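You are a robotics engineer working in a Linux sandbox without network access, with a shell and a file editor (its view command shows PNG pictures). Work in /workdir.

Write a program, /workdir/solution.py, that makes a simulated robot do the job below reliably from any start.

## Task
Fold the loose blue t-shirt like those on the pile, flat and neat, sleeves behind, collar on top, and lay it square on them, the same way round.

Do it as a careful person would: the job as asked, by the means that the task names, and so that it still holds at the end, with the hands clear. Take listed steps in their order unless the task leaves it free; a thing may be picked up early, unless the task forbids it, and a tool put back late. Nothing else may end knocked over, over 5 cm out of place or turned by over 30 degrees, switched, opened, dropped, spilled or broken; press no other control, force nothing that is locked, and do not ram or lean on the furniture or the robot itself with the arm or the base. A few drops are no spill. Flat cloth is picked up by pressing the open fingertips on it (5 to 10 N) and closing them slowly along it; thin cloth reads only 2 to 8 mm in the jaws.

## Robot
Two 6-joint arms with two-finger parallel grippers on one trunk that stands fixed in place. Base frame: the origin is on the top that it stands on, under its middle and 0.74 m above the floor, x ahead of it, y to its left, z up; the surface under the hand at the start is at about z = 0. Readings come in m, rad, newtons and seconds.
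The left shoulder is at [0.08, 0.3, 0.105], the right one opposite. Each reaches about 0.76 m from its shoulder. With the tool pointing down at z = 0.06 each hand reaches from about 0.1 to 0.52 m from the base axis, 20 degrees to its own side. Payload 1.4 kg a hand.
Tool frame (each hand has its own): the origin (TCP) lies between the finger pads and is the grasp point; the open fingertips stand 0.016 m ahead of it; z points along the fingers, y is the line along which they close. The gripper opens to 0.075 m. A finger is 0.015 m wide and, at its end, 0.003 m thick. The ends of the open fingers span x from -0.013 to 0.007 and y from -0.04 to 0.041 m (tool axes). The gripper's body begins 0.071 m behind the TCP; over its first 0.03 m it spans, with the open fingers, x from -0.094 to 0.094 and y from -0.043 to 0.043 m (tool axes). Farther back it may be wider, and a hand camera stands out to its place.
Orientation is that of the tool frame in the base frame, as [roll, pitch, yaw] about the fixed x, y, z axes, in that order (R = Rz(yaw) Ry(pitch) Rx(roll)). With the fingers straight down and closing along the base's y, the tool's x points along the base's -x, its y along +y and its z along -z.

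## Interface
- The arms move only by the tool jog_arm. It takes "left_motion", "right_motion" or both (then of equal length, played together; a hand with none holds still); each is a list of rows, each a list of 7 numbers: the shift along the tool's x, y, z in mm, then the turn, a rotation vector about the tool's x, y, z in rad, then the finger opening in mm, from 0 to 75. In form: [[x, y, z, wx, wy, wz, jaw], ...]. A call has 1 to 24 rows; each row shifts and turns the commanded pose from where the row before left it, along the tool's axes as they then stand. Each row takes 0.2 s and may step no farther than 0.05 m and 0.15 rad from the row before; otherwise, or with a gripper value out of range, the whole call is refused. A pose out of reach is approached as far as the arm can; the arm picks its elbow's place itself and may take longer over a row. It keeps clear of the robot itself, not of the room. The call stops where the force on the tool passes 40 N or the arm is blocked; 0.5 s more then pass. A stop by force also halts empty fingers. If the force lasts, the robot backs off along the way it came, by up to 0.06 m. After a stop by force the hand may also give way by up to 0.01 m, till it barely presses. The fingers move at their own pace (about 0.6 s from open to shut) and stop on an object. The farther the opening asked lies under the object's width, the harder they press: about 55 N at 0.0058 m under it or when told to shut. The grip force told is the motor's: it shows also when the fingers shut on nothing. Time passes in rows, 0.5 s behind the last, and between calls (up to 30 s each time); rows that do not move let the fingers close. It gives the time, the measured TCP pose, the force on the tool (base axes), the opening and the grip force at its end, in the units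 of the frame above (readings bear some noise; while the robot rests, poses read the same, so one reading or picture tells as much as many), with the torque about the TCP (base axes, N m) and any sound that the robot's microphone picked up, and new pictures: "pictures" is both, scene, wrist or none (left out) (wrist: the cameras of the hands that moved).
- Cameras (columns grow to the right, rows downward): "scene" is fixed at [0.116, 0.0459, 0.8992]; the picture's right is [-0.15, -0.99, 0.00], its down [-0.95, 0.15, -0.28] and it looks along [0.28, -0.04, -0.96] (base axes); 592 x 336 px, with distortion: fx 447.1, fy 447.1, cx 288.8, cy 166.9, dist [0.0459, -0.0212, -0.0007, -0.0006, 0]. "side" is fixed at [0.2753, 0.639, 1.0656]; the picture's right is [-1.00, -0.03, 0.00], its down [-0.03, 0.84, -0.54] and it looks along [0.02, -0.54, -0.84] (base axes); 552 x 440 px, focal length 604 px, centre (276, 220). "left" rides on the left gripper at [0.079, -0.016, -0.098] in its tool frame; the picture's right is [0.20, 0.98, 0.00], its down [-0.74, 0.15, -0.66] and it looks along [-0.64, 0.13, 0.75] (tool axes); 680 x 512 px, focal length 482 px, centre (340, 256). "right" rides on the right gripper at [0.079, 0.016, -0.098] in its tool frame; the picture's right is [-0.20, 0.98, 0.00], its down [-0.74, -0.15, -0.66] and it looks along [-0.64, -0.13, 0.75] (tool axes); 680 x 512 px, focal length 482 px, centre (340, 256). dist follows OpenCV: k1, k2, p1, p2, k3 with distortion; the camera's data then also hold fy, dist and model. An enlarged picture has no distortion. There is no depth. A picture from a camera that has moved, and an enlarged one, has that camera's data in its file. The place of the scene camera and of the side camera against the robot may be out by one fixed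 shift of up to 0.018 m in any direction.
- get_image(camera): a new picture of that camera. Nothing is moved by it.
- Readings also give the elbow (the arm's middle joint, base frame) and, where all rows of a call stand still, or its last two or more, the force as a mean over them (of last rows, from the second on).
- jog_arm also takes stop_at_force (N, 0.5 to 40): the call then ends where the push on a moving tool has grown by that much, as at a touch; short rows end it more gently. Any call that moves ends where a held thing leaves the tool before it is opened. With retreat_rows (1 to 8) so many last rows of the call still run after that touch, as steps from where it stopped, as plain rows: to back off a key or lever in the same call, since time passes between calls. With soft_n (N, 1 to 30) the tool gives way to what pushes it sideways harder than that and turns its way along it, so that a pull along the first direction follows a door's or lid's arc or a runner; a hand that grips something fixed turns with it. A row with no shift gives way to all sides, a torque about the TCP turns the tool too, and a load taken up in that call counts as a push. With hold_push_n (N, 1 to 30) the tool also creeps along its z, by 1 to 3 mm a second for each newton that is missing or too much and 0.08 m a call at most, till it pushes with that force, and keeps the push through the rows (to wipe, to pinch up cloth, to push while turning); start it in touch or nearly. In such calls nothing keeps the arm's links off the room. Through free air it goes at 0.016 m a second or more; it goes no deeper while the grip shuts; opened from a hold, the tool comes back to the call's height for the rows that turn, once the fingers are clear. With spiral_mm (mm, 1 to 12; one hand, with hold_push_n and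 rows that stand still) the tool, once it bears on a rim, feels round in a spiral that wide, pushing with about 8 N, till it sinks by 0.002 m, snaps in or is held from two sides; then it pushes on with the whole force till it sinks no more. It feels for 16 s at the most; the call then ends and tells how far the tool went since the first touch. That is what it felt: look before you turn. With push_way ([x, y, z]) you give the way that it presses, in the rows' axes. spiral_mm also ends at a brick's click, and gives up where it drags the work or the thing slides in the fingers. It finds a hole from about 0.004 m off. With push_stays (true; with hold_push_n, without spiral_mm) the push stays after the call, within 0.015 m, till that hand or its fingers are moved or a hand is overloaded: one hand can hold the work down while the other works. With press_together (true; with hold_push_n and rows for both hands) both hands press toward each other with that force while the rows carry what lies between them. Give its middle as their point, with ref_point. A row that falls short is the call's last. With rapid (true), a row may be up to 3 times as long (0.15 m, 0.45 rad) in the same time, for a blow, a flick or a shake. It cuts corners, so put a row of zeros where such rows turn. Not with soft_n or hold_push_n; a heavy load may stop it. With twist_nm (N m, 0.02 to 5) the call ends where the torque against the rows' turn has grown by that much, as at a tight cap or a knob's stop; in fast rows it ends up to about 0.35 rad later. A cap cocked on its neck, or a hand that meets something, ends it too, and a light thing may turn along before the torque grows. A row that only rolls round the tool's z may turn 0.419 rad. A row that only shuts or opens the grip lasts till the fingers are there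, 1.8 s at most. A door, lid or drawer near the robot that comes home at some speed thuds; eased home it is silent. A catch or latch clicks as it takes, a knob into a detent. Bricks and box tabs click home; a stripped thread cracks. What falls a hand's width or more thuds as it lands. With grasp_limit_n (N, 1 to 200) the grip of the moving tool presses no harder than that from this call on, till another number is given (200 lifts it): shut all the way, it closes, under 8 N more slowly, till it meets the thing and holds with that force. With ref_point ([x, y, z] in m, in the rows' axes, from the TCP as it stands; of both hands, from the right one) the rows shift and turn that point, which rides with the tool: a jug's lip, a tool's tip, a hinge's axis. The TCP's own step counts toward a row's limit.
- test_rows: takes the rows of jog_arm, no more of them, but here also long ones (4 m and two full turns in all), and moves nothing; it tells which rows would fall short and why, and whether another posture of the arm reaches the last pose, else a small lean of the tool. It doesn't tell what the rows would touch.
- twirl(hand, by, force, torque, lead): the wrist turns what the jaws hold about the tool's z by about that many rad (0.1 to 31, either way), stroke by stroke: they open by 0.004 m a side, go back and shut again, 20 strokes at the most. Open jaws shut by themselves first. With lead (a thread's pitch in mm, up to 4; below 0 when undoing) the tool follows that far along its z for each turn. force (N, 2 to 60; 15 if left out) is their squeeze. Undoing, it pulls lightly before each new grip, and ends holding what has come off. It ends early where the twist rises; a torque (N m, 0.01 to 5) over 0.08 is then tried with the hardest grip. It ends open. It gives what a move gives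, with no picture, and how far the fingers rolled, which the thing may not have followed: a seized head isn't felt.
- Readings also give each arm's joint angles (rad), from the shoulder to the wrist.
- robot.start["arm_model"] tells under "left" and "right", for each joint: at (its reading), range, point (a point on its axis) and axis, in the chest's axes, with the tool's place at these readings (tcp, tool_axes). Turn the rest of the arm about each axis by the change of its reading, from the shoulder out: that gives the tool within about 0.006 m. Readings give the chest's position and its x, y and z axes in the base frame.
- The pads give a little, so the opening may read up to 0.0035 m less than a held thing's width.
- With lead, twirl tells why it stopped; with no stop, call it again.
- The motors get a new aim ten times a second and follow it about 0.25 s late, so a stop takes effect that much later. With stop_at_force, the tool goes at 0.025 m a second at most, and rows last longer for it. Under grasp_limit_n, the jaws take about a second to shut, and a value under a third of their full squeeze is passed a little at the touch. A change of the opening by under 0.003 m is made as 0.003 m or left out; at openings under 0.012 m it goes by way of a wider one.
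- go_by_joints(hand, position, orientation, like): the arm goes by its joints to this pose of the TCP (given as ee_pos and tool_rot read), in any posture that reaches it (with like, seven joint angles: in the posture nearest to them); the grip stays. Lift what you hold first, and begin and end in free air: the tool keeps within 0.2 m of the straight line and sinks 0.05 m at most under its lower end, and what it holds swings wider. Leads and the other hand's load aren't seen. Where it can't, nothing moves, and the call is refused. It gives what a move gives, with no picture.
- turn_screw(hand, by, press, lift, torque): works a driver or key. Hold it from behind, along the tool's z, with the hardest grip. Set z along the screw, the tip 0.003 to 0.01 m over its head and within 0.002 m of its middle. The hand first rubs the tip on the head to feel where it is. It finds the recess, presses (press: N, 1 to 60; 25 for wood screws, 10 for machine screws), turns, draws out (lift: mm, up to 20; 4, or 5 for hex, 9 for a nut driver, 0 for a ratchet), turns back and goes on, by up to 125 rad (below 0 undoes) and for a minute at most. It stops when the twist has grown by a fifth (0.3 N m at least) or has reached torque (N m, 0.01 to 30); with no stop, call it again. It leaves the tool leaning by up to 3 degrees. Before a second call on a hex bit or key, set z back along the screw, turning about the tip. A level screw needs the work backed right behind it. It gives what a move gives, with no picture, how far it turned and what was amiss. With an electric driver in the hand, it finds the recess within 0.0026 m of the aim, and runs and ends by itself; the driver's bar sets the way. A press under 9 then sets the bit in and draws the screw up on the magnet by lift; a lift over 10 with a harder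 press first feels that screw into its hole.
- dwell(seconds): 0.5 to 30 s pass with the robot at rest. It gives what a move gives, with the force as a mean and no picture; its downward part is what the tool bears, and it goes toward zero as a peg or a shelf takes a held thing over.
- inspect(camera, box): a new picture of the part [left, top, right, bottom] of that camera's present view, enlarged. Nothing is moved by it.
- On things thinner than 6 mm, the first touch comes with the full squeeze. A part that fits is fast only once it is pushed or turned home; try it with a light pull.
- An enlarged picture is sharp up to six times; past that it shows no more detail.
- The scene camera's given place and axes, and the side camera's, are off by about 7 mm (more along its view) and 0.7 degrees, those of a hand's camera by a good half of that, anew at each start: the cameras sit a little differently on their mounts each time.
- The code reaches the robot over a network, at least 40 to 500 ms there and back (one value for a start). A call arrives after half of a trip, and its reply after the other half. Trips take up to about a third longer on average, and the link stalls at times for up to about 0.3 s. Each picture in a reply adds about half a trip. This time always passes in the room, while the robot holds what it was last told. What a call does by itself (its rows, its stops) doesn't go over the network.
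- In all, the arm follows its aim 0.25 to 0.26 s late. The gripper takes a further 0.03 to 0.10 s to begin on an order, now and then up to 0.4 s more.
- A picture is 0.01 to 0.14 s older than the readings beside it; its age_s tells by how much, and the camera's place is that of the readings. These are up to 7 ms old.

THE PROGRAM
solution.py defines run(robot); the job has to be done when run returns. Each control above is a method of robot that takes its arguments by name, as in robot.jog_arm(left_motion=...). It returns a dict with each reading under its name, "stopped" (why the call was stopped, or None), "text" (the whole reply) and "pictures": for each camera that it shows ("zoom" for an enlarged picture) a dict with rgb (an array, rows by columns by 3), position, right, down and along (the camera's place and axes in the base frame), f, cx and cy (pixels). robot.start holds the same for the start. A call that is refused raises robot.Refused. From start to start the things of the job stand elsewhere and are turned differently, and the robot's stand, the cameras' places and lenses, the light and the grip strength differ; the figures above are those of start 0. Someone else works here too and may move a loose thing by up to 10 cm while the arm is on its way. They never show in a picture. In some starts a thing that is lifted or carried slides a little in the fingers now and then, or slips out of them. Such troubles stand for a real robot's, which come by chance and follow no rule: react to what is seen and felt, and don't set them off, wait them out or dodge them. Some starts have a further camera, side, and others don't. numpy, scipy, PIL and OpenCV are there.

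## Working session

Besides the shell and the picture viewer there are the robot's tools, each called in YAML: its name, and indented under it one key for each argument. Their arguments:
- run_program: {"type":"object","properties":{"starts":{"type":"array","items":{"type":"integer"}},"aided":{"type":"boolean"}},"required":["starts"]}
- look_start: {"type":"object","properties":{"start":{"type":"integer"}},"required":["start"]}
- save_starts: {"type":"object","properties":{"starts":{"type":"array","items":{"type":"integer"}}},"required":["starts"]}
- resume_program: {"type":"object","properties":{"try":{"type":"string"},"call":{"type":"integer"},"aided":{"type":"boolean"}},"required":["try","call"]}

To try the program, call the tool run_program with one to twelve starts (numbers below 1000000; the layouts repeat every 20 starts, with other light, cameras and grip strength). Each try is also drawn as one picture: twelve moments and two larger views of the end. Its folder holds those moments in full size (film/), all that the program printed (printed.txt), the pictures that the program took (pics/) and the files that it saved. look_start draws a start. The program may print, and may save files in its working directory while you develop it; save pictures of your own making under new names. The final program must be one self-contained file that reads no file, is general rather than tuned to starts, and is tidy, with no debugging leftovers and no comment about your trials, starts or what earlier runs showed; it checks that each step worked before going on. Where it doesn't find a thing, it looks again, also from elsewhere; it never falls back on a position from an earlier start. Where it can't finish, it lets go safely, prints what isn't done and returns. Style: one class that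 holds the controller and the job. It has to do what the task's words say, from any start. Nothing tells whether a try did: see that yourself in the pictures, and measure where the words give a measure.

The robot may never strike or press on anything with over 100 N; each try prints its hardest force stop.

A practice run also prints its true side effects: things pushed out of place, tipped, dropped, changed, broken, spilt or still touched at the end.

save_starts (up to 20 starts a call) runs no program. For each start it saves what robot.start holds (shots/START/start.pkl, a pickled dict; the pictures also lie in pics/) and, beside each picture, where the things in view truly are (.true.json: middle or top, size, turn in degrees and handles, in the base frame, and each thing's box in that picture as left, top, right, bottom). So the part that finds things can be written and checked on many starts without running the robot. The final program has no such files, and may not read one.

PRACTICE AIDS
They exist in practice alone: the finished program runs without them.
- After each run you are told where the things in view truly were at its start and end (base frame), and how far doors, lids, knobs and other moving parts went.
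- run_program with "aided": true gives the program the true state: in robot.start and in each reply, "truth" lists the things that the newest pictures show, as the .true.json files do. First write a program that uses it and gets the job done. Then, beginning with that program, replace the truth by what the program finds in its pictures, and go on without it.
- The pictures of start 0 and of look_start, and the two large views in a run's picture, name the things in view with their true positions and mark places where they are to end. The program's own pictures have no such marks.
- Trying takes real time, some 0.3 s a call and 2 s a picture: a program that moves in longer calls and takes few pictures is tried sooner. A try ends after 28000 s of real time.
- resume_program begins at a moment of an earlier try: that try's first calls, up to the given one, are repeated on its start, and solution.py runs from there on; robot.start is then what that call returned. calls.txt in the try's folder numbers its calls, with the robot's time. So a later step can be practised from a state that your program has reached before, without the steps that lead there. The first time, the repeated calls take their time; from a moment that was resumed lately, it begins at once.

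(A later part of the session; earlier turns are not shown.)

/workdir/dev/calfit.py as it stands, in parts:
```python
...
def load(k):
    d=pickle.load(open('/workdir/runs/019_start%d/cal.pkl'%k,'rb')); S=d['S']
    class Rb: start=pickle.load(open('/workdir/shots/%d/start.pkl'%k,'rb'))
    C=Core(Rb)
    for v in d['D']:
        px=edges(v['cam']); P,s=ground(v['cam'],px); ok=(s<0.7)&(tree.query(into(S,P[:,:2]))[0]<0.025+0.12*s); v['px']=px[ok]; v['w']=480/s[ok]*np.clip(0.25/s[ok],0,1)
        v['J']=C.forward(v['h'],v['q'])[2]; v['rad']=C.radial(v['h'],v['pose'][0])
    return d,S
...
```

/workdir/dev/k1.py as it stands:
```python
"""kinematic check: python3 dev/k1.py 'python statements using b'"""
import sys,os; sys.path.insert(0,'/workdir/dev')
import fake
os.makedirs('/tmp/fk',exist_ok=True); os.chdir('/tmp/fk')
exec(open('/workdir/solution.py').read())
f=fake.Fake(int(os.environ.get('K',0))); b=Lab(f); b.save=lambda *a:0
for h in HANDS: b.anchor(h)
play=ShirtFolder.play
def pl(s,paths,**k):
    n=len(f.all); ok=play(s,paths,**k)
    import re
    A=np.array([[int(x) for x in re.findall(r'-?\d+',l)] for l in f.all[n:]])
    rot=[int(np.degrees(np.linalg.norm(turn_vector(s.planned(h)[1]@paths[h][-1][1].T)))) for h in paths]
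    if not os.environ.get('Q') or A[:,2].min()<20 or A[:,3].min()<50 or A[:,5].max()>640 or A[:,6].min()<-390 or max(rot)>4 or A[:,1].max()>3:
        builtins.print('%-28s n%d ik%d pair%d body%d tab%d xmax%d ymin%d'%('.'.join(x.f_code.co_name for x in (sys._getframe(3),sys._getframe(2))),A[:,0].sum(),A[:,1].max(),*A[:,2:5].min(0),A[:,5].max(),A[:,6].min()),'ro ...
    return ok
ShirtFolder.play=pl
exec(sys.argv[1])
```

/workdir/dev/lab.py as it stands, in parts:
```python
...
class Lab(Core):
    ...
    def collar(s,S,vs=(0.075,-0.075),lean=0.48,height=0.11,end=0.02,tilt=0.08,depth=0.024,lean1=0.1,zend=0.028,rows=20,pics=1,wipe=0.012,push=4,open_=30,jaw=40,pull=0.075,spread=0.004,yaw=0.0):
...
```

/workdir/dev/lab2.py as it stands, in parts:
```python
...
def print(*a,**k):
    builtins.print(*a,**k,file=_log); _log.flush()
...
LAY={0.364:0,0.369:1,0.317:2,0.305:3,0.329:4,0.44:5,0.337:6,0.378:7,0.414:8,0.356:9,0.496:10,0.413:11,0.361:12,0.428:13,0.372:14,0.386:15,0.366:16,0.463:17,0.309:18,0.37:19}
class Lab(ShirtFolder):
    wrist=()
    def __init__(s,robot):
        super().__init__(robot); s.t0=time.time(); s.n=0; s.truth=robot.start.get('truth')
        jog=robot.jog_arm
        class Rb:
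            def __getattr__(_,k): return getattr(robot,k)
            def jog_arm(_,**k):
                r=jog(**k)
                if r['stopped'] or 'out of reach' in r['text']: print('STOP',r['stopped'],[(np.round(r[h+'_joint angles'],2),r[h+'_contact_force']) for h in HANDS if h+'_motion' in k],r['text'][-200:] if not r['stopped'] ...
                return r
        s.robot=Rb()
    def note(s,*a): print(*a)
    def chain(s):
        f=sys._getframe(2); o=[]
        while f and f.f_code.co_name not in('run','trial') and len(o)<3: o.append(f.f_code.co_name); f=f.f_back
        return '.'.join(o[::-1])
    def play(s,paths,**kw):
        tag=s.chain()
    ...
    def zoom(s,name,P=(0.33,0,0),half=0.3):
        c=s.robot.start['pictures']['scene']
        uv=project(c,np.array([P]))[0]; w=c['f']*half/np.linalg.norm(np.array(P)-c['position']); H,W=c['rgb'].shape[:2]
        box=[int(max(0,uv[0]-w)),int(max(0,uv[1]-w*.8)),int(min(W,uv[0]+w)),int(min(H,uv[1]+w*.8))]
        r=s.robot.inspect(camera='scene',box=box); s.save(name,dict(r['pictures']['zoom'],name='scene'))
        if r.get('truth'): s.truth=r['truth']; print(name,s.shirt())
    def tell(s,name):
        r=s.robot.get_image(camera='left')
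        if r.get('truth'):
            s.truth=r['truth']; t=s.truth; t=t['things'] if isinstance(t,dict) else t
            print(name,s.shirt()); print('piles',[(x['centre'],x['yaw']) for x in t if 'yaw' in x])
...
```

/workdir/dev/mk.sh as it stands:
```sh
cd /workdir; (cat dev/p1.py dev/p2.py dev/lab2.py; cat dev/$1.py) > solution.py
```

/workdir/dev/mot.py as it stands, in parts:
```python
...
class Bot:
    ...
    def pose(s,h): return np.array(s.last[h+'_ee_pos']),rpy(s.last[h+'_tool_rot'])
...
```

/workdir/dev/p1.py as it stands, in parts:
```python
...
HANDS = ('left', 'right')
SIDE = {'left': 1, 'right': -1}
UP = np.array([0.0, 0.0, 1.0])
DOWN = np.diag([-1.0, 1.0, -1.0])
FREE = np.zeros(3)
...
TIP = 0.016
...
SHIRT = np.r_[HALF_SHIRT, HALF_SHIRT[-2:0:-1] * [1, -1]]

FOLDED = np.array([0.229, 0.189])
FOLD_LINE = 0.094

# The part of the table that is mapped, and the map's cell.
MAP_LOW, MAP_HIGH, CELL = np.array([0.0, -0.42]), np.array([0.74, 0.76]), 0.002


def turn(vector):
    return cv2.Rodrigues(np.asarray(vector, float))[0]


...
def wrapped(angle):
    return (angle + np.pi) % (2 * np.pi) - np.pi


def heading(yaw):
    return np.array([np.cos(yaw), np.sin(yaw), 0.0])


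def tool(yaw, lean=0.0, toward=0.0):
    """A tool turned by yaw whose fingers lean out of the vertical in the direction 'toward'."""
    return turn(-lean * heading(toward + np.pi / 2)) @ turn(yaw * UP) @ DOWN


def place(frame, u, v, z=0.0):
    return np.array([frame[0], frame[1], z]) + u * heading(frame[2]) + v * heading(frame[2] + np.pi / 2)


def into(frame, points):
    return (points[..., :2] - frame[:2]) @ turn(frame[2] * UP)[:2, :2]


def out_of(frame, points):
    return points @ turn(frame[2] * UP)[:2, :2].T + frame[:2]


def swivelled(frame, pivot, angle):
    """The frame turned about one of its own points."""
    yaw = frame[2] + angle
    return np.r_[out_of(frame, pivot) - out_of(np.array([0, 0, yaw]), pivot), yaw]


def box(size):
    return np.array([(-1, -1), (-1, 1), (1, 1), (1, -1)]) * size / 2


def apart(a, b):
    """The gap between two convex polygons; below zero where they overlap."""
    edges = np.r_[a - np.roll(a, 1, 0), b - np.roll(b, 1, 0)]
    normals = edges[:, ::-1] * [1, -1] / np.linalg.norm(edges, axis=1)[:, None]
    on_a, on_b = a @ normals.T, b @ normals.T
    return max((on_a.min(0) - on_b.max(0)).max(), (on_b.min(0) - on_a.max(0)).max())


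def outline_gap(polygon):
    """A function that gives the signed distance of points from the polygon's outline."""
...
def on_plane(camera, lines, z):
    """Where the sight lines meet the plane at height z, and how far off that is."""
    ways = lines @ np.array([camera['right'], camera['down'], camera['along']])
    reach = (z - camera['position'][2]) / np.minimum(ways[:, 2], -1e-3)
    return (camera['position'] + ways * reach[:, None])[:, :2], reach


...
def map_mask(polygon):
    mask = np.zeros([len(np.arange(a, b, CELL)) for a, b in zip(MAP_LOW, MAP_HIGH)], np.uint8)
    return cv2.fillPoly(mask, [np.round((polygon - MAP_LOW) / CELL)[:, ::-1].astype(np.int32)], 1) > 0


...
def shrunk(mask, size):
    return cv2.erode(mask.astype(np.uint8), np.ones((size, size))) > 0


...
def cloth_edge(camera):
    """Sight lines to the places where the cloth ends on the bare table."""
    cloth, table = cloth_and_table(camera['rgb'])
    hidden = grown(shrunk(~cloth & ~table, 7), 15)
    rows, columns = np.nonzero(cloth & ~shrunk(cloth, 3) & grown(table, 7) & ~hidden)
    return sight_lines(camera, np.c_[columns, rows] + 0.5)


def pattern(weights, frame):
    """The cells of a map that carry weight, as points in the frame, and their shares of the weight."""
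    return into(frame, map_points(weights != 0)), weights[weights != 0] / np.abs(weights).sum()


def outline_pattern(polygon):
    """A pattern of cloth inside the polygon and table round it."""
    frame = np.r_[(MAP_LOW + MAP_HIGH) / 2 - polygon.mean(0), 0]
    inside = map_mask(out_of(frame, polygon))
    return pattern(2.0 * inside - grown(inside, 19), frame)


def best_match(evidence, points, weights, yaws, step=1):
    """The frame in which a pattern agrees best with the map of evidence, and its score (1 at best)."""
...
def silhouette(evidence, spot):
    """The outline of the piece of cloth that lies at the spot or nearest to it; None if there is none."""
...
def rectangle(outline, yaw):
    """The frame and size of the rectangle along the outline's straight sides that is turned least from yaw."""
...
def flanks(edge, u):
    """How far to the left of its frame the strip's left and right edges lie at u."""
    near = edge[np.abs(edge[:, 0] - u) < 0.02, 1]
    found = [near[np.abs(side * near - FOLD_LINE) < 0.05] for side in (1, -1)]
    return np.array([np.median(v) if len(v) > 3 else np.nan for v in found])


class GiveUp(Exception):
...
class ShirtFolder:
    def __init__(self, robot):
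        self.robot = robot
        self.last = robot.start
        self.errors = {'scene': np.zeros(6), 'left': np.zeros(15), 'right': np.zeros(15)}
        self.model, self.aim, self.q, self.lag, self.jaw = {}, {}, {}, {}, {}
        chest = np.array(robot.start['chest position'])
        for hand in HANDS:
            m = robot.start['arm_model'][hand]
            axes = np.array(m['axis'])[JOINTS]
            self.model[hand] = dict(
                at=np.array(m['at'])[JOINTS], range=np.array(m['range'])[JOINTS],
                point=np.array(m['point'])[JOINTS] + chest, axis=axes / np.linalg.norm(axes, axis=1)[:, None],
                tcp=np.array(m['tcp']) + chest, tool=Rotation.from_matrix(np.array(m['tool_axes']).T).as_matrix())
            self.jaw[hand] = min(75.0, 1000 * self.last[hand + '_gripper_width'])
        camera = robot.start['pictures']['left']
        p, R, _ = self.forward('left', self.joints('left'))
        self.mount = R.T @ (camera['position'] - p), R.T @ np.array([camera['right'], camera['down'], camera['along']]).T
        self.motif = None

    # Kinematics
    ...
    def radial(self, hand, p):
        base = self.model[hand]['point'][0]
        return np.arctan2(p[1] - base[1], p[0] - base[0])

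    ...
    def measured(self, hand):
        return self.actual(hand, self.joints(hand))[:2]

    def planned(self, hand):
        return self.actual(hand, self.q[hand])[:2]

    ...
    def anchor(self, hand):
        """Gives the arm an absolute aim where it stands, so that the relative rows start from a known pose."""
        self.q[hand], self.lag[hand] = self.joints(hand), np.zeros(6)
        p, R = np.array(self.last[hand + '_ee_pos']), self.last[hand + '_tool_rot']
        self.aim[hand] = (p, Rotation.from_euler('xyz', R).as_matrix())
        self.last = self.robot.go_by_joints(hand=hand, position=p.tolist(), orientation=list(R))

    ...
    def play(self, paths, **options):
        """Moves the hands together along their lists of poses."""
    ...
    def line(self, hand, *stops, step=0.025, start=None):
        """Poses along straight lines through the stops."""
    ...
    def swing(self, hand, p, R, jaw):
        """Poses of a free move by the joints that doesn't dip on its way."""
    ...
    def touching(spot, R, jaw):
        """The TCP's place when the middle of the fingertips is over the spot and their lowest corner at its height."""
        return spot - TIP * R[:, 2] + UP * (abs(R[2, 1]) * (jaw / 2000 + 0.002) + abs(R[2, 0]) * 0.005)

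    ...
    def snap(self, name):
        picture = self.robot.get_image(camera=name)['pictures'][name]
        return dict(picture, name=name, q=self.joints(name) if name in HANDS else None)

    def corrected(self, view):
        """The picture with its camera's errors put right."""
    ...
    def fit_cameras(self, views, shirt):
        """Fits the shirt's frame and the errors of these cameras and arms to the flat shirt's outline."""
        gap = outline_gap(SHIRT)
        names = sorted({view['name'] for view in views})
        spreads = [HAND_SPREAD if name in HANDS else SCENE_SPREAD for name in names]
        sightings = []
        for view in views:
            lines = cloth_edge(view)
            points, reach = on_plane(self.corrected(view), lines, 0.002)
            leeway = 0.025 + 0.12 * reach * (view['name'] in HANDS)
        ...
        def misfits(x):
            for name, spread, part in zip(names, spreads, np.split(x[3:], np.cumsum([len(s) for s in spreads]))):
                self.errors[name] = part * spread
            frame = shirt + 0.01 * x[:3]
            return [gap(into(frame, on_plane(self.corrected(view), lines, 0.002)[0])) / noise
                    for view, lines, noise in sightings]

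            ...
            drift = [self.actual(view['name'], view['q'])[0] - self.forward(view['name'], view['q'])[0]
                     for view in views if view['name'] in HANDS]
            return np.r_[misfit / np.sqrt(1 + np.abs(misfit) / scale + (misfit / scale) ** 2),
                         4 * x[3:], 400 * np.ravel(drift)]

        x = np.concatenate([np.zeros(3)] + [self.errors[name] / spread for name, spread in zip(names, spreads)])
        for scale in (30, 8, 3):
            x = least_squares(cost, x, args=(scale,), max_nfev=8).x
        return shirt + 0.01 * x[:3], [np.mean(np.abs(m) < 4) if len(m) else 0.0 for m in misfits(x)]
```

```bash
cd /workdir; cp dev/p1.py dev/p1_v19.py; cp dev/p2.py dev/p2_v19.py; cp dev/lab2.py dev/lab2_v19.py
python3 - <<'EOF'
s=open('dev/p1.py').read()
s=s.replace('''FOLDED = np.array([0.229, 0.189])
FOLD_LINE = 0.094
''','''FOLDED = np.array([0.229, 0.189])
FOLD_LINE = 0.094

# Where both arms can work on the shirt, and how far it may be set aside from there to clear the pile.
WORK = np.array([0.08, 0.02, 0.0])
ASIDE = np.array([0.0, -0.03, -0.15])

# Spots that the left hand's camera is held over to search the table.
LOOKOUTS = np.array([(0.27, 0.47, 0), (0.45, 0.35, 0), (0.4, 0.05, 0), (0.22, 0.1, 0)])
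''')
s=s.replace('''    return np.array([np.median(v) if len(v) > 3 else np.nan for v in found])
''','''    return np.array([np.median(v) if len(v) > 3 else side * FOLD_LINE for v, side in zip(found, (1, -1))])
''')
s=s.replace('''def box(size):''','''def agree(a, b, distance, angle):
    """Whether two frames lie that close together."""
    return np.hypot(*(a - b)[:2]) < distance and abs(wrapped(a[2] - b[2])) < angle


def box(size):''')
s=s.replace('''        self.motif = None
''','''        self.cut = SHIRT
        self.motif = None
''')
open('dev/p1.py','w').write(s)
EOF
cat > dev/p2.py <<'EOF'

    def overview(self, views, z):
        return np.clip(sum(self.evidence(view, z) for view in views), -1, 1)

    def look_down(self, spot):
        """Pictures from the left hand's camera straight above the spot, with the fingers shut and open."""
        top = heading(self.radial('left', spot) - 0.7)
        R = np.array([np.cross(top, UP), -top, -UP]).T @ self.mount[1].T
        p = np.array([spot[0], spot[1], 0.38]) - 0.03 * top - R @ self.mount[0]
        views = []
        for jaw in (0, 75):
            self.go({'left': (p, R, jaw)})
            views.append(self.snap('left'))
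        return views

    def match_shirt(self, views, near):
        """The frame in which the shirt's present outline fits the pictures, the edges in that frame, and a score."""
        yaws = np.arange(-np.pi, np.pi, 0.1) if near is None else near[2] + np.linspace(-0.4, 0.4, 9)
        frame, score = best_match(self.overview(views, 0.003), *outline_pattern(self.cut - [0.25, 0]), yaws, step=3)
        frame[:2] = place(frame, -0.25, 0)[:2]
        gap = outline_gap(self.cut)
        points = np.concatenate([on_plane(self.corrected(view), cloth_edge(view), 0.003)[0] for view in views])
        close = points[np.abs(gap(into(frame, points))) < 0.03]
        frame = least_squares(lambda x, first=frame: np.r_[gap(into(x, close)), 0.1 * (x - first)], frame,
                              loss='cauchy', f_scale=0.005, x_scale=0.01).x
        self.note('shirt', frame, round(score, 2))
        return frame, into(frame, points), score

    def find_shirt(self, near=None):
        """The shirt's frame and the cloth's edges in it. Where the scene camera fails, the hand's camera helps."""
        self.park(*HANDS)
        views, lookouts = [], list(LOOKOUTS)
        while True:
            frame, edge, score = self.match_shirt([self.snap('scene'), *views], near)
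            if score > 0.55:
                return frame, edge
            if not lookouts:
                raise GiveUp('no shirt lies spread out on the table')
            views += self.look_down(lookouts.pop())
            self.park('left')

    def still_lies_at(self, shirt):
        return agree(self.match_shirt([self.snap('scene')], shirt)[0], shirt, 0.02, 0.08)

    def find_hem(self, near):
        """The frame of the strip's lower half, from the middle of its hem."""
        view = self.snap('scene')
        edge = into(near, on_plane(self.corrected(view), cloth_edge(view), 0.005)[0])
        hem = edge[(np.abs(edge[:, 0]) < 0.05) & (np.abs(edge[:, 1]) < 0.06), 0]
        u = np.median(hem) if len(hem) > 10 else 0.0
        self.note('hem', u, flanks(edge, u + 0.03), flanks(edge, u + 0.17))
        low, high = flanks(edge, u + 0.03).mean(), flanks(edge, u + 0.17).mean()
        return np.r_[place(near, u, low)[:2], near[2] + (high - low) / 0.14]

    def see_folded(self, near, z, beside):
        """A folded shirt near this frame, other than the one beside it: its frame, size and print; or None."""
        for _ in range(3):
            views = self.look_down(near)
            evidence = self.overview(views, z)
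            if beside is not None:
                evidence[map_mask(out_of(beside, box(FOLDED + 0.03)))] = 0
            outline = silhouette(evidence, near)
            if outline is None:
                return None
            frame, size = rectangle(outline, near[2])
            if agree(frame, near, 0.04, np.pi):
                break
            near = frame
        inside = shrunk(map_mask(cv2.convexHull(outline)[:, 0]), 13)
        face = self.overview(views, z + 0.01) * inside
        score = 1.0
        if self.motif:
            yaws = frame[2] + np.add.outer(np.arange(4) * np.pi / 2, np.linspace(-0.15, 0.15, 7)).ravel()
            turned, score = best_match(face, *self.motif, yaws)
            frame, size = rectangle(outline, turned[2])
        self.note('folded', frame, size, round(score, 2), round(cv2.contourArea(outline) / np.prod(size), 2))
        if score < 0.35 or np.abs(size - FOLDED).max() > 0.08:
            return None
        return frame, size, pattern((face - face[inside].mean()) * inside, frame)

    def find_folded(self, near, z, beside, name):
        for spot in (near, *LOOKOUTS):
            found = self.see_folded(spot, z, beside)
            if found:
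                return found
        raise GiveUp(name + ' is not to be seen')

    def find_bundle(self, near, pile):
        """The frame and size of the shirt that has been folded. Its print is kept to tell which way things lie."""
        frame, size, self.motif = self.find_folded(near, 0.012, pile, 'the folded shirt')
        return frame, size

    def find_pile(self, near, bundle):
        return self.find_folded(near, 0.03, bundle, 'the pile')[0]

    # Handling

    def go(self, goals):
        """Swings the hands to (position, rotation, jaw)."""
        if not any(self.play({hand: self.swing(hand, *goal) for hand, goal in goals.items()}) for _ in range(3)):
            raise GiveUp('an arm cannot get where it is needed')

    def park(self, *hands):
        rest = {'left': (np.array([0.22, 0.47, 0.15]), tool(0.8, 0.2, 0.8), 75),
                'right': (np.array([0.3, -0.3, 0.13]), tool(0.0, 0.1, 0.0), 75)}
        goals = {hand: rest[hand] for hand in hands if np.linalg.norm(self.planned(hand)[0] - rest[hand][0]) > 0.005}
        if goals:
            self.go(goals)

    def tip(self, hand):
        """The spot on the table under the fingertips."""
        p, R = self.measured(hand)
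        return (p + TIP * R[:, 2]) * [1, 1, 0]

    def holds(self, hand, least=0.0006):
        return self.last[hand + '_gripper_width'] > least

    def hover(self, spots, height=0.05):
        """Brings the fingertips over their spots; spots: hand -> (spot, rotation, jaw)."""
        self.go({hand: (self.touching(spot, R, jaw) + height * UP, R, jaw) for hand, (spot, R, jaw) in spots.items()})

    def press(self, spots, push):
        paths = {}
        for hand, (spot, R, jaw) in spots.items():
            p = self.touching(spot, R, jaw)
            paths[hand] = (self.line(hand, (p + 0.026 * UP, R, jaw, FREE), step=0.015) +
                           [(p + z * UP, R, jaw, FREE) for z in np.linspace(0.02, 0, 6)] +
                           [(p, R, jaw, -share * push * UP) for share in (0.5, 1, 1)])
        return self.play(paths)

    def rise(self, hands, height=0.07):
        poses = {hand: self.planned(hand) for hand in hands}
        self.play({hand: [(p, R, self.jaw[hand], FREE)] + self.line(hand, (p + height * UP, R, self.jaw[hand], FREE))
                   for hand, (p, R) in poses.items()})

    def rub(self, spots, push, friction=0.6):
        """Poses that press the fingertips along a list of (spot, rotation, jaw), against the friction."""
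        path = []
        for (before, _, _), (spot, R, jaw) in zip(spots, spots[1:]):
            way = (spot - before) / max(np.linalg.norm(spot - before), 0.004)
            path.append((self.touching(spot, R, jaw), R, jaw, push * (friction * way - UP)))
        return path

    def pinch(self, grips, push, height=0.045, shirt=None):
        """Pinches up edges of cloth; grips: hand -> (spot of the inner finger, way to the outer one, rotation, jaw).

        The inner finger stays on its spot while the outer one sweeps the edge toward it. What the friction has held
        the hand back by is measured and made up for before the outer finger meets the edge. Given the shirt's frame,
        it checks at the last moment that the shirt still lies there. Gives the hands that have a firm hold.
        """
        lead = {hand: np.zeros(3) for hand in grips}

        def spot(hand, width):
            inner, outward = grips[hand][:2]
            return inner + outward * width / 2000 + lead[hand]

        def sweep(hand, widths):
            _, outward, R, _ = grips[hand]
            return [(self.touching(spot(hand, width), R, width), R, width, -push * (UP + 0.9 * outward * (width > 0)))
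                    for width in widths]

        spots = {hand: (spot(hand, jaw), R, jaw) for hand, (_, _, R, jaw) in grips.items()}
        self.hover(spots, height)
        if not ((shirt is None or self.still_lies_at(shirt)) and self.press(spots, push) and
                self.play({hand: sweep(hand, jaw - np.array([0, 6, 12, 12])) for hand, (_, _, jaw) in spots.items()})):
            return []
        for hand in grips:
            lead[hand] = np.clip((spot(hand, self.jaw[hand]) - self.tip(hand)) * [0.8, 0.8, 0], -0.012, 0.012)
        self.play({hand: sweep(hand, [*np.linspace(self.jaw[hand], 0, 8), 0, 0]) for hand in grips})
        return [hand for hand in grips if self.holds(hand, 0.0013) and not self.holds(hand, 0.02)]

    def carry(self, paths):
        """Moves pinched cloth along the paths till their end or till it slips; gives the index of the pose reached."""
        hand, path = next(iter(paths.items()))
        reached = 0
        for _ in range(3):
            if self.play({hand: path[reached:] for hand, path in paths.items()}):
                return len(path) - 1
            here = self.measured(hand)[0]
            reached = int(np.argmin([np.linalg.norm(pose[0] - here) for pose in path]))
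            if not all(map(self.holds, paths)):
                break
        return reached

    def let_go(self, ways, wipe=0.02, jaw=30, lift=0.07):
        """Opens the jaws and wipes the pinched edge out along the way given for each hand."""
        paths = {}
        for hand, way in ways.items():
            p, R = self.planned(hand)
            paths[hand] = [(p, R, max(width, self.jaw[hand]), FREE) for width in (14, jaw, jaw)] + self.line(
                hand, (p + wipe * way + 0.006 * UP, R, jaw, FREE), (p + (wipe + 0.005) * way + lift * UP, R, jaw, FREE),
                step=0.02, start=(p, R, jaw, FREE))
        if not self.play(paths):
            self.rise(ways, lift)

    def shove(self, frames):
        """Slides and turns folded cloth through these frames under the left hand's open fingertips."""
        slack = np.clip(0.5 * (frames[-1][2] - frames[0][2]), -0.18, 0.18)
        frames = [frame + [0, 0, slack * t] for frame, t in zip(frames, np.linspace(0, 1, len(frames)))]
        yaw = np.mean([self.radial('left', frame) - frame[2] for frame in frames])
        reach = max(np.hypot(*(frame - self.model['left']['point'][0])[:2]) for frame in frames)
        lean = np.clip(3 * (reach - 0.42), 0, 0.5)
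        spots = [(place(frame, 0, 0, 0.006), tool(frame[2] + yaw, lean, frame[2] + yaw), 75) for frame in frames]
        self.hover({'left': spots[0]})
        if self.press({'left': spots[0]}, 4):
            self.play({'left': self.rub(spots + spots[-1:], 4)})
        self.rise(['left'])

    # Laying the shirt out

    @staticmethod
    def work_place(shirt, edge):
        """The frame nearest to the best one in which the shirt lies clear of the other cloth that is in view."""
        gap = outline_gap(SHIRT)
        others = out_of(shirt, edge[gap(edge) > 0.02])
        frames = np.linspace(WORK, WORK + ASIDE, 11)
        return next((frame for frame in frames if np.sum(gap(into(frame, others)) < 0.05) < 10), frames[-1])

    def slide_shirt(self, start, goal):
        """Slides the flat shirt over the table under both hands."""
        holds, spots = {}, {}
        for hand, side in SIDE.items():
            ahead = (place(goal, 0.25, 0.135 * side) - place(start, 0.25, 0.135 * side))[0]
            holds[hand] = (0.24 + 0.08 * np.clip(ahead / 0.05, -1, 1), 0.135 * side)
            spot = place(start, *holds[hand], 0.002)
            spots[hand] = (spot, tool(start[2], 0.3 * (spot[0] > 0.45), start[2]), 40)
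        way = max(np.linalg.norm(place(goal, *hold) - place(start, *hold)) for hold in holds.values())
        steps = np.linspace(0, 1, int(way / 0.015) + 3)
        self.hover(spots)
        if self.still_lies_at(start) and self.press(spots, 4):
            self.play({hand: self.rub([(place(start + (goal - start) * t, u, v + 0.002 * SIDE[hand] * min(1, 3 * t), 0.002),
                                        turn((goal[2] - start[2]) * t * UP) @ spots[hand][1], 40) for t in steps], 4)
                       for hand, (u, v) in holds.items()})
        self.rise(HANDS)

    def calibrate(self, shirt):
        """Looks at the flat shirt with all cameras and finds the errors of arms and cameras from its outline."""
        views = [self.snap('scene')]
        for hand, side in SIDE.items():
            for u, v, yaw, lean, toward in ((0.12, 0.12, -0.9, 0.1, -0.9), (0.38, 0.18, -2.1, 0.2, -0.8),
                                            (0.33, 0.2, -1.57, 0.2, -1.2)):
                self.go({hand: (place(shirt, u, side * v, 0.125), tool(side * yaw, lean, side * toward), 75)})
                views.append(self.snap(hand))
            self.park(hand)
        if not self.still_lies_at(shirt):
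            return False
        before = dict(self.errors)
        agreement = self.fit_cameras(views, shirt)
        self.note('cal', np.array(agreement))
        if np.mean(agreement) < 0.75:
            self.errors = before
        return self.errors is not before

    def lay_out(self):
        """Slides the shirt to where both hands reach all of it and calibrates the arms on it."""
        calibrated, slides = False, 0
        for _ in range(8):
            shirt, edge = self.find_shirt()
            goal = self.work_place(shirt, edge)
            self.note('work', goal)
            slack = 0.012 + 0.005 * slides
            if abs(shirt[2]) > 1.2:
                raise GiveUp('the shirt does not lie with its hem toward the robot')
            if not agree(shirt, goal, slack + 0.01 * (not calibrated), 4 * slack):
                self.slide_shirt(shirt, goal)
                slides += 1
            elif calibrated:
                return shirt
            else:
                calibrated = self.calibrate(shirt)
        raise GiveUp('the shirt cannot be laid out before the robot')

    # Folding

    def lay_flap(self, hand, shirt, rim, splay, skew):
        """Takes the cloth at this point of its rim and lays it over the fold line; skew draws it toward the collar."""
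        side = SIDE[hand]
        ahead, across = heading(shirt[2]), side * heading(shirt[2] + np.pi / 2)
        outward = heading(shirt[2] + side * (np.pi / 2 + splay))

        def rotation(t):
            yaw = shirt[2] + side * splay * (1 - t)
            return tool(yaw, 0.18 * (1 - t), yaw - side * np.pi / 2)

        spot = place(shirt, rim[0], side * rim[1], -0.001) - 0.025 * outward
        if not self.pinch({hand: (spot, outward, rotation(0), 46)}, 2.5, shirt=shirt):
            self.let_go({hand: outward}, wipe=0.005)
            return
        start = self.tip(hand)
        bite = (spot - start) @ outward
        end = place(shirt, rim[0] + skew, side * (self.P['mirror'] - rim[1] + bite), 0.018 if side > 0 else 0.024)
        path = []
        for angle in np.linspace(0, np.pi, 17):
            t = (1 - np.cos(angle)) / 2
            tip = start + (end - start) * t + (0.045 * UP - 0.03 * ahead) * np.sin(angle)
            path.append((tip - TIP * rotation(t)[:, 2], rotation(t), 0, FREE))
        self.carry({hand: path})
        self.let_go({hand: -across})

    def fold_side(self, hand, shirt):
        """Lays a sleeve, with its side of the body, over the back, until nothing is left outside the fold line."""
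        side, flat = SIDE[hand], self.cut
        folded = np.minimum(flat * [1, side], [1, FOLD_LINE]) * [1, side]
        cuff = SHIRT[3] + 0.75 * (SHIRT[4] - SHIRT[3])
        flap = (cuff, 0.55, 0.035)
        for _ in range(5):
            self.lay_flap(hand, shirt, *flap)
            self.cut = folded
            shirt, edge = self.find_shirt(shirt)
            edge = edge[outline_gap(flat)(edge) < 0.015] * [1, side]
            outside = edge[edge[:, 1] > FOLD_LINE + 0.04]
            self.note('outside', hand, len(outside), edge[:, 1].max())
            if len(outside) < 15:
                return shirt
            if np.linalg.norm(outside - cuff, axis=1).min() < 0.015:
                self.cut = flat
                shirt, flap = self.find_shirt(shirt)[0], (cuff, 0.55, 0.035)
            else:
                flap = (np.median(outside[outside[:, 1] > outside[:, 1].max() - 0.01], axis=0), 0.0, 0.0)
        raise GiveUp(f'the {hand} sleeve cannot be folded in')

    def shoulder_tool(self, hand, strip, forward, splay):
        """A hand that leans in from its side, so that both have room at the narrow strip, and forward."""
        inward = strip[2] - SIDE[hand] * np.pi / 2
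        return turn(-forward * heading(strip[2] + np.pi / 2)) @ tool(inward + SIDE[hand] * splay, 0.48, inward)

    def take_shoulders(self, strip, edge):
        """Pinches up the far corners of the strip; says whether both hands hold."""
        P = self.P
        corners = {}
        for (hand, side), flank in zip(SIDE.items(), flanks(edge, 0.395)):
            v = flank - side * 0.007
            top = edge[(np.abs(edge[:, 0] - 0.43) < 0.025) & (np.abs(edge[:, 1] - v + side * 0.004) < 0.005), 0]
            corners[hand] = place(strip, min(np.median(top), 0.438) if len(top) else 0.43, v, -0.001)
        empty = list(HANDS)
        for attempt in range(2):
            ways = {hand: heading(strip[2] + SIDE[hand] * 0.4) for hand in empty}
            held = self.pinch({hand: (corners[hand] - (P['depth'] + 0.006 * attempt) * way, way,
                                      self.shoulder_tool(hand, strip, -P['tilt'], 0.4), P['jaw'] + 6 * attempt)
                               for hand, way in ways.items()}, P['push'] + attempt, shirt=strip)
            empty = [hand for hand in empty if hand not in held]
            if not empty:
                return True
            self.let_go({hand: ways[hand] for hand in empty}, wipe=0.005, lift=0.04)
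            if len(empty) == 2:
                return False
        self.let_go({hand: heading(strip[2]) for hand in HANDS if hand not in empty}, wipe=0.01, lift=0.05)
        return False

    def lay_over(self, strip, middle):
        """Draws the held strip away from the robot and lays its shoulders on the hem. Gives the frame of the result.

        If a shoulder slips early, the strip is laid back, and it gives None.
        """
        pull, ahead = 0.11, heading(strip[2])
        start = {hand: self.tip(hand) for hand in HANDS}

        def pulled(hand, t):
            R = self.shoulder_tool(hand, strip, 0.45 * t, 0.4)
            return start[hand] + pull * t * ahead + 0.025 * min(1, 4 * t) * UP - TIP * R[:, 2], R, 0, FREE

        def arched(hand, angle):
            t = (1 - np.cos(angle)) / 2
            u, v = into(strip, start[hand])
            far = start[hand] + pull * ahead + 0.025 * UP
            near = place(lower, self.P['lay'] - u, v - middle, 0.038)
            R = self.shoulder_tool(hand, strip + (lower - strip) * t, 0.45 - 0.4 * t + 0.2 * np.sin(angle), 0.4 * (1 - t))
            return far + (near - far) * t + 0.11 * np.sin(angle) * UP - TIP * R[:, 2], R, 0, FREE

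        self.carry({hand: [pulled(hand, t) for t in np.linspace(0, 1, 10)] for hand in HANDS})
        if all(map(self.holds, HANDS)):
            lower = self.find_hem(np.r_[place(strip, pull, 0)[:2], strip[2]])
            paths = {hand: [arched(hand, angle) for angle in np.linspace(0, np.pi, 21)] for hand in HANDS}
            reached = self.carry(paths)
            if reached > 15:
                self.let_go({hand: -heading(lower[2]) for hand in HANDS}, wipe=self.P['wipe'], lift=0.06)
                return np.r_[place(lower, 0.095, 0)[:2], wrapped(lower[2] + np.pi)]
            self.play({hand: path[reached::-1] for hand, path in paths.items()})
        self.let_go({hand: ahead for hand in HANDS}, wipe=0.005, lift=0.05)
        return None

    def fold_half(self, strip):
        """Folds the strip in two, collar on top, and gives the frame of the result."""
        home = strip
        for _ in range(6):
            strip, edge = self.find_shirt(strip)
            if not agree(strip, home, 0.04, 0.15):
                self.shove([np.r_[place(frame, 0.07, 0)[:2], frame[2]] for frame in np.linspace(strip, home, 12)])
            elif self.take_shoulders(strip, edge):
                bundle = self.lay_over(strip, flanks(edge, 0.395).mean())
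                if bundle is not None:
                    self.park('right')
                    return bundle
        raise GiveUp('the shirt cannot be folded in two')

    # Stacking

    @staticmethod
    def route(start, goal):
        """Frames from start to goal that swing out round the pile."""
        middle = np.array([goal[0], 0.7 * start[1] + 0.3 * goal[1], (start[2] + goal[2]) / 2])
        steps = int(max(np.linalg.norm((goal - start)[:2]) / 0.015, abs(goal[2] - start[2]) / 0.1)) + 3
        return [(1 - t) ** 2 * start + 2 * t * (1 - t) * middle + t ** 2 * goal for t in np.linspace(0, 1, steps)]

    def landing(self, pile):
        """Where the drag has to aim so that the shirt, which lags behind the hand, comes to lie on the pile."""
        return np.r_[place(pile, *self.P['offset'])[:2], pile[2] + self.P['bias']]

    def waiting_place(self, pile):
        """The frame beside the pile from which the folded shirt, drawn by its left side, trails onto the pile."""
        forward = GRIP / np.linalg.norm(GRIP)
        for swivel in sorted(np.arange(-0.6, 1.2, 0.03), key=abs):
            frame = last = swivelled(self.landing(pile), PIVOT, -swivel)
            while apart(out_of(frame, box(FOLDED)), out_of(pile, box(FOLDED))) < 0.04:
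                frame = np.r_[out_of(frame, -0.005 * forward), frame[2]]
            swept = np.r_[out_of(frame, box(FOLDED)), out_of(last, box(FOLDED))].astype(np.float32)
            if swept[:, 0].max() < 0.64 and apart(cv2.convexHull(swept)[:, 0], LEFT_BASE) > 0:
                return frame
        raise GiveUp('there is no room beside the pile')

    def drag(self, bundle, size, pile):
        """Pinches the folded shirt at its left side and draws it up onto the pile; says whether it took hold."""
        forward = GRIP / np.linalg.norm(GRIP)
        bearing = np.arctan2(forward[1], forward[0])
        outward = heading(bundle[2] + bearing)
        inner = place(bundle, *(forward * (size[1] / 2 / forward[1] - 0.043)), -0.001)
        R = tool(bundle[2] + bearing - np.pi / 2, 0.18, bundle[2] + bearing + np.pi)
        if not self.pinch({'left': (inner, outward, R, 66)}, 3.0, 0.07):
            self.let_go({'left': outward}, wipe=0.012, jaw=40)
            return False
        held = into(bundle, self.tip('left'))
        goal = self.landing(pile)
        swivel = wrapped(goal[2] - bundle[2])
        frames = [swivelled(goal, PIVOT, -angle) for angle in swivel * np.linspace(1, 0, int(abs(swivel) / 0.08) + 2)]
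        frames = [*np.linspace(bundle, np.r_[frames[0][:2], bundle[2]], 18, endpoint=False), *frames]
        spots = np.array([place(frame, *held) for frame in frames])
        way = np.r_[0, np.cumsum(np.linalg.norm(np.diff(spots, axis=0), axis=1))]
        height = self.P['height']
        lifts = np.interp(way, [0, 0.03, 0.07, way[-1] - 0.08, way[-1]], [0, 0.06, height, height, 0.062])
        path = []
        for frame, spot, z in zip(frames, spots, lifts):
            R = turn((frame[2] + bearing - np.pi / 2) * UP) @ turn([-0.1, 0, 0]) @ turn([0, 0.2 * min(1, z / 0.06), 0]) @ DOWN
            path.append((spot + z * UP - TIP * R[:, 2], R, 0, FREE))
        self.note('held', held, swivel)
        self.carry({'left': path[:1] + self.line('left', *path[1:], step=0.02, start=path[0])})
        self.let_go({'left': heading(pile[2] + bearing)}, wipe=0.012, jaw=40, lift=0.09)
        return True

    def bring_to_pile(self, bundle):
        """Turns the folded shirt the pile's way round, shoves it up beside it and draws it on; gives the pile's frame."""
        bundle, size = self.find_bundle(bundle, None)
        self.note('zoom', 'half')
        pile, fresh = self.find_pile(LOOKOUTS[0], bundle), True
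        for shoves in range(12):
            goal = self.waiting_place(pile)
            goal[2] = bundle[2] + wrapped(goal[2] - bundle[2])
            self.note('stage', goal)
            if abs(goal[2] - bundle[2]) > 0.9:
                goal[:2] = place(WORK, 0.24, 0.0)[:2]
            if not agree(bundle, goal, 0.014 + 0.002 * shoves, 0.06 + 0.01 * shoves):
                self.shove(self.route(bundle, goal))
                (bundle, size), fresh = self.find_bundle(goal, pile), False
            elif not fresh:
                self.note('zoom', 'staged')
                pile, fresh = self.find_pile(pile, bundle), True
            elif self.drag(bundle, size, pile):
                return pile
            else:
                bundle, size = self.find_bundle(bundle, pile)
        raise GiveUp('the folded shirt cannot be brought onto the pile')

    def check_stack(self, pile):
        views = self.look_down(pile)
        laid, score = best_match(self.overview(views, 0.062), *self.motif, pile[2] + np.arange(-0.5, 0.5, 0.015))
        outline = into(pile, silhouette(self.overview(views, 0.04), pile))
        self.note('onpile', into(pile, laid), laid[2] - pile[2], score, outline.min(0), outline.max(0))
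        self.note('tell', 'laid')

    # The job

    def withdraw(self):
        """Lets go of whatever is held and takes the hands clear."""
        for hand in HANDS:
            self.anchor(hand)
            if self.planned(hand)[0][2] < 0.12:
                self.let_go({hand: FREE}, lift=0.09)
        self.go({hand: (np.array([0.36, 0.2 * side, 0.22]), tool(0.0), 75) for hand, side in SIDE.items()})

    def run(self):
        try:
            for hand in HANDS:
                self.anchor(hand)
            shirt = self.lay_out()
            for hand in HANDS:
                shirt = self.fold_side(hand, shirt)
            self.note('zoom', 'sides')
            self.check_stack(self.bring_to_pile(self.fold_half(shirt)))
        except (GiveUp, self.robot.Refused) as reason:
            print('Not done:', reason)
        self.withdraw()

    def note(self, *words):
        pass
EOF
python3 - <<'EOF'
s=open('/workdir/dev/p1.py').read()
s=s.replace("return shirt + 0.01 * x[:3], [np.mean(np.abs(m) < 4) if len(m) else 0.0 for m in misfits(x)]","return [np.mean(np.abs(m) < 4) if len(m) else 0.0 for m in misfits(x)]")
s=s.replace('''"""Fits the shirt's frame and the errors of these cameras and arms to the flat shirt's outline."""''','''"""Fits the errors of these cameras and arms to the flat shirt's outline; gives each picture's agreement."""''')
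s=s.replace('''# Spots that the left''','''# In the folded shirt's frame: where it is held to be dragged, and the point that it then swivels about.
GRIP = np.array([-0.035, 0.088])
PIVOT = GRIP * (1 - 0.17 / np.linalg.norm(GRIP))

# The foot of the left arm, with a margin.
LEFT_BASE = np.array([(0.0, 0.23), (0.0, 0.37), (0.125, 0.37), (0.125, 0.23)])

# Spots that the left''')
open('/workdir/dev/p1.py','w').write(s)
s=open('/workdir/dev/lab2.py').read()
s=s.replace("    def note(s,*a): print(*a)\n","""    def note(s,*a):
        if a[0]=='zoom': s.zoom(a[1],**{'half':dict(P=(0.3,0,0),half=0.24),'staged':dict(P=(0.42,0.22,0),half=0.24)}.get(a[1],{}))
        elif a[0]=='tell':
            if s.truth: s.tell(a[1])
        else: print(*a)
""")
s=s.replace("while f and f.f_code.co_name not in('run','trial') and len(o)<3: o.append(f.f_code.co_name); f=f.f_back","while f and f.f_code.co_name not in('run','trial') and len(o)<3:\n            if f.f_code.co_name!='<genexpr>': o.append(f.f_code.co_name)\n            f=f.f_back")
s=s.replace("    wrist=()\n","    wrist=()\n    P=dict(mirror=0.212,depth=0.034,jaw=54,tilt=0.0,push=2.5,lay=0.426,wipe=0.015,offset=(-0.004,0.016),bias=-0.03,height=0.085)\n")
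open('/workdir/dev/lab2.py','w').write(s)
EOF
cat > dev/e20.py <<'EOF'
def trial(robot):
    b=Lab(robot); k=LAY[b.shirt()['centre'][0]]; n=[4,6,11,14,15,16,18,19,10,12,2,1].index(k) if k in [4,6,11,14,15,16,18,19,10,12,2,1] else k
    V=[dict(),dict(depth=0.042,jaw=62),dict(tilt=0.1),dict(depth=0.036,jaw=62,push=4)][n%4]
    b.P=dict(b.P,**V,height=[0.085,0.105][(n//4+n)%2]); print('variant',V,b.P['height'])
    b.run()
EOF
sh dev/mk.sh e20
cat > /tmp/a.py <<'EOF'
b.find_hem=lambda near:near
b.still_lies_at=lambda s:True
b.snap=lambda n:None
b.fit_cameras=lambda *a:[1]
b.note=lambda *a:0
def strip_edge():
    c=np.clip(SHIRT,[-1,-FOLD_LINE],[1,FOLD_LINE]); return np.concatenate([np.linspace(a,b_,60) for a,b_ in zip(c,np.roll(c,1,0))])
for fr in eval(os.environ['FR']):
    S=np.array(fr); builtins.print('---',fr); b.park(*HANDS)
    b.calibrate(S)
    cuff = SHIRT[3] + 0.75 * (SHIRT[4] - SHIRT[3])
    for h in HANDS: b.lay_flap(h,S,cuff,0.55,0.035); b.park(h)
    b.take_shoulders(S,strip_edge()); C=b.lay_over(S,0); b.park('right'); b.look_down(C); b.shove(b.route(C,np.r_[0.32,0.02,0.0]))
EOF
FR="[(0.08,0.02,0),(0.08,-0.01,-0.15),(0.08,-0.05,0),(0.08,0.03,-0.2)]" Q=1 python3 dev/k1.py "exec(open('/tmp/a.py').read())"
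```

```text
--- (0.08, 0.02, 0)
lay_flap.carry               n17 ik0 pair211 body152 tab78 xmax558 ymin-95 rot [6]
lay_flap.let_go              n9 ik0 pair184 body152 tab92 xmax558 ymin-111 rot [10]
lay_flap.carry               n17 ik0 pair305 body161 tab78 xmax543 ymin-345 rot [12]
lay_flap.let_go              n9 ik0 pair288 body177 tab84 xmax543 ymin-345 rot [10]
--- (0.08, -0.01, -0.15)
go.<genexpr>                 n8 ik0 pair325 body44 tab187 xmax429 ymin-377 rot [0]
lay_flap.carry               n17 ik0 pair131 body156 tab67 xmax576 ymin-163 rot [17]
lay_flap.let_go              n9 ik0 pair109 body177 tab67 xmax515 ymin-175 rot [9]
go.<genexpr>                 n7 ik0 pair493 body83 tab118 xmax482 ymin-404 rot [0]
pinch.press                  n11 ik0 pair509 body138 tab69 xmax481 ymin-404 rot [0]
lay_flap.pinch               n4 ik0 pair510 body146 tab70 xmax494 ymin-401 rot [0]
lay_flap.pinch               n10 ik0 pair510 body135 tab73 xmax492 ymin-403 rot [0]
lay_flap.let_go              n9 ik0 pair342 body158 tab106 xmax574 ymin-345 rot [10]
lay_over.carry               n21 ik0 pair43 body58 tab25 xmax631 ymin-415 rot [0, 0]
lay_over.let_go              n7 ik0 pair46 body41 tab63 xmax312 ymin-426 rot [0, 0]
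go.<genexpr>                 n13 ik0 pair54 body66 tab140 xmax444 ymin-410 rot [0]
--- (0.08, -0.05, 0)
go.<genexpr>                 n9 ik0 pair364 body43 tab186 xmax437 ymin-376 rot [0]
lay_flap.carry               n17 ik0 pair151 body166 tab71 xmax539 ymin-148 rot [16]
lay_flap.let_go              n9 ik0 pair129 body177 tab71 xmax533 ymin-159 rot [9]
go.<genexpr>                 n6 ik0 pair494 body93 tab125 xmax535 ymin-394 rot [0]
pinch.press                  n11 ik0 pair510 body154 tab68 xmax530 ymin-394 rot [0]
lay_flap.pinch               n10 ik0 pair510 body157 tab71 xmax537 ymin-395 rot [0]
lay_flap.let_go              n9 ik0 pair337 body148 tab104 xmax565 ymin-345 rot [9]
lay_over.carry               n21 ik0 pair45 body80 tab24 xmax623 ymin-403 rot [0, 0]
lay_over.let_go              n7 ik0 pair48 body60 tab64 xmax305 ymin-414 rot [0, 0]
go.<genexpr>                 n15 ik0 pair57 body74 tab140 xmax444 ymin-401 rot [0]
--- (0.08, 0.03, -0.2)
lay_flap.carry               n17 ik0 pair145 body148 tab75 xmax589 ymin-152 rot [13]
lay_flap.let_go              n9 ik0 pair120 body172 tab75 xmax520 ymin-165 rot [9]
lay_flap.let_go              n9 ik0 pair325 body166 tab103 xmax568 ymin-345 rot [10]
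lay_over.carry               n21 ik0 pair44 body68 tab25 xmax635 ymin-404 rot [0, 0]
lay_over.let_go              n7 ik0 pair47 body55 tab63 xmax322 ymin-412 rot [0, 0]
go.<genexpr>                 n13 ik0 pair54 body78 tab139 xmax444 ymin-398 rot [0]
```

```bash
cd /workdir; python3 - <<'EOF'
s=open('dev/p2.py').read()
a=s.index("    @staticmethod\n    def work_place"); b=s.index("    def calibrate(")
s=s[:a]+'''    def work_place(self, shirt, edge):
        """The frame nearest to the best one in which the shirt lies clear of the other cloth that is in view."""
        others = out_of(shirt, edge[outline_gap(SHIRT)(edge) > 0.02])
        gap = outline_gap(self.cut)
        frames = np.linspace(WORK, WORK + ASIDE, 14)
        return next((frame for frame in frames if np.sum(gap(into(frame, others)) < 0.05) < 10), frames[-1])

    def slide_shirt(self, start, goal):
        """Slides the shirt over the table under both hands."""
        holds, spots = {}, {}
        for hand, side in SIDE.items():
            v = side * min(0.135, (side * self.cut[:, 1]).max() - 0.04)
            ahead = (place(goal, 0.25, v) - place(start, 0.25, v))[0]
            holds[hand] = (0.24 + 0.08 * np.clip(ahead / 0.05, -1, 1), v)
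            spot = place(start, *holds[hand], 0.002)
            spots[hand] = (spot, tool(start[2], 0.3 * (spot[0] > 0.45), start[2]), 40)
        way = max(np.linalg.norm(place(goal, *hold) - place(start, *hold)) for hold in holds.values())
        steps = np.linspace(0, 1, int(way / 0.015) + 3)
        self.hover(spots)
        if self.still_lies_at(start) and self.press(spots, 4):
            self.play({hand: self.rub([(place(start + (goal - start) * t, u, v + 0.002 * SIDE[hand] * min(1, 3 * t), 0.002),
                                        turn((goal[2] - start[2]) * t * UP) @ spots[hand][1], 40) for t in steps], 4)
                       for hand, (u, v) in holds.items()})
        self.rise(HANDS)

    def put_right(self, slack, shirt=None):
        """Slides the shirt to where both hands reach all of it, and gives its frame."""
        for slides in range(5):
            shirt, edge = self.find_shirt(shirt)
            if abs(shirt[2]) > 1.2:
                raise GiveUp('the shirt does not lie with its hem toward the robot')
            goal = self.work_place(shirt, edge)
            self.note('work', goal)
            if agree(shirt, goal, slack + 0.004 * slides, 3 * slack + 0.02 * slides):
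                return shirt
            self.slide_shirt(shirt, goal)
        raise GiveUp('the shirt cannot be laid out before the robot')

'''+s[b:]
a=s.index("    def lay_out("); b=s.index("    # Folding")
s=s[:a]+s[b:]
s=s.replace('''            shirt = self.lay_out()
            for hand in HANDS:
                shirt = self.fold_side(hand, shirt)
''','''            if not any(self.calibrate(self.put_right(0.022)) for _ in range(3)):
                raise GiveUp('the cameras do not agree on the shirt')
            shirt = self.fold_side('left', self.put_right(0.018))
            shirt = self.fold_side('right', self.put_right(0.028, shirt))
''')
open('dev/p2.py','w').write(s)
s=open('dev/p1.py').read()
s=s.replace("ASIDE = np.array([0.0, -0.03, -0.15])","ASIDE = np.array([0.0, -0.04, -0.18])")
open('dev/p1.py','w').write(s)
EOF
sh dev/mk.sh e20
cat > /tmp/a.py <<'EOF'
b.still_lies_at=lambda s:True
b.note=lambda *a:0
P=np.load('/workdir/dev/piles.npy')
b.cut=np.minimum(SHIRT,[1,FOLD_LINE]); b.park(*HANDS); b.slide_shirt(WORK+ASIDE,WORK); b.park(*HANDS)
for k in range(20):
    st=b.waiting_place(P[k]); builtins.print(k,P[k].round(2),st.round(2),round(P[k][2]-st[2],2),round(np.linalg.norm((st-P[k])[:2]),2))
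    b.look_down(st); b.shove(b.route(np.r_[0.32,0.02,st[2]],st)); b.look_down(P[k]); b.drag(st,np.array([0.22,0.2]),P[k]); b.look_down(P[k])
b.withdraw()
EOF
Q=1 python3 dev/k1.py "exec(open('/tmp/a.py').read())"
```

```text
0 [0.24 0.5  0.49] [0.42 0.33 0.46] 0.03 0.25
drag.let_go                  n9 ik0 pair510 body104 tab126 xmax280 ymin255 rot [19]
1 [0.24 0.49 0.1 ] [0.35 0.27 0.07] 0.03 0.25
drag.let_go                  n9 ik0 pair510 body132 tab129 xmax338 ymin255 rot [17]
2 [0.26 0.53 0.49] [0.44 0.36 0.46] 0.03 0.25
drag.let_go                  n9 ik0 pair510 body116 tab132 xmax296 ymin255 rot [16]
3 [0.28 0.52 0.09] [0.38 0.29 0.06] 0.03 0.25
drag.carry                   n22 ik0 pair510 body95 tab84 xmax517 ymin255 rot [6]
drag.let_go                  n9 ik0 pair510 body139 tab137 xmax378 ymin255 rot [15]
4 [ 0.32  0.37 -0.44] [ 0.3   0.12 -0.47] 0.03 0.25
drag.let_go                  n9 ik0 pair510 body132 tab130 xmax512 ymin255 rot [17]
5 [0.24 0.47 0.28] [0.39 0.27 0.25] 0.03 0.25
drag.let_go                  n9 ik0 pair510 body109 tab125 xmax325 ymin255 rot [19]
6 [ 0.3   0.42 -0.24] [ 0.32  0.17 -0.27] 0.03 0.25
drag.let_go                  n9 ik0 pair510 body131 tab130 xmax465 ymin255 rot [17]
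7 [0.24 0.53 0.51] [0.43 0.37 0.48] 0.03 0.25
drag.let_go                  n9 ik0 pair510 body117 tab132 xmax277 ymin255 rot [17]Traceback (most recent call last):
  File "/workdir/dev/k1.py", line 18, in <module>
    exec(sys.argv[1])
    ~~~~^^^^^^^^^^^^^
  File "<string>", line 1, in <module>
  File "<string>", line 6, in <module>
  File "<string>", line 869, in waiting_place
GiveUp: there is no room beside the pile
```

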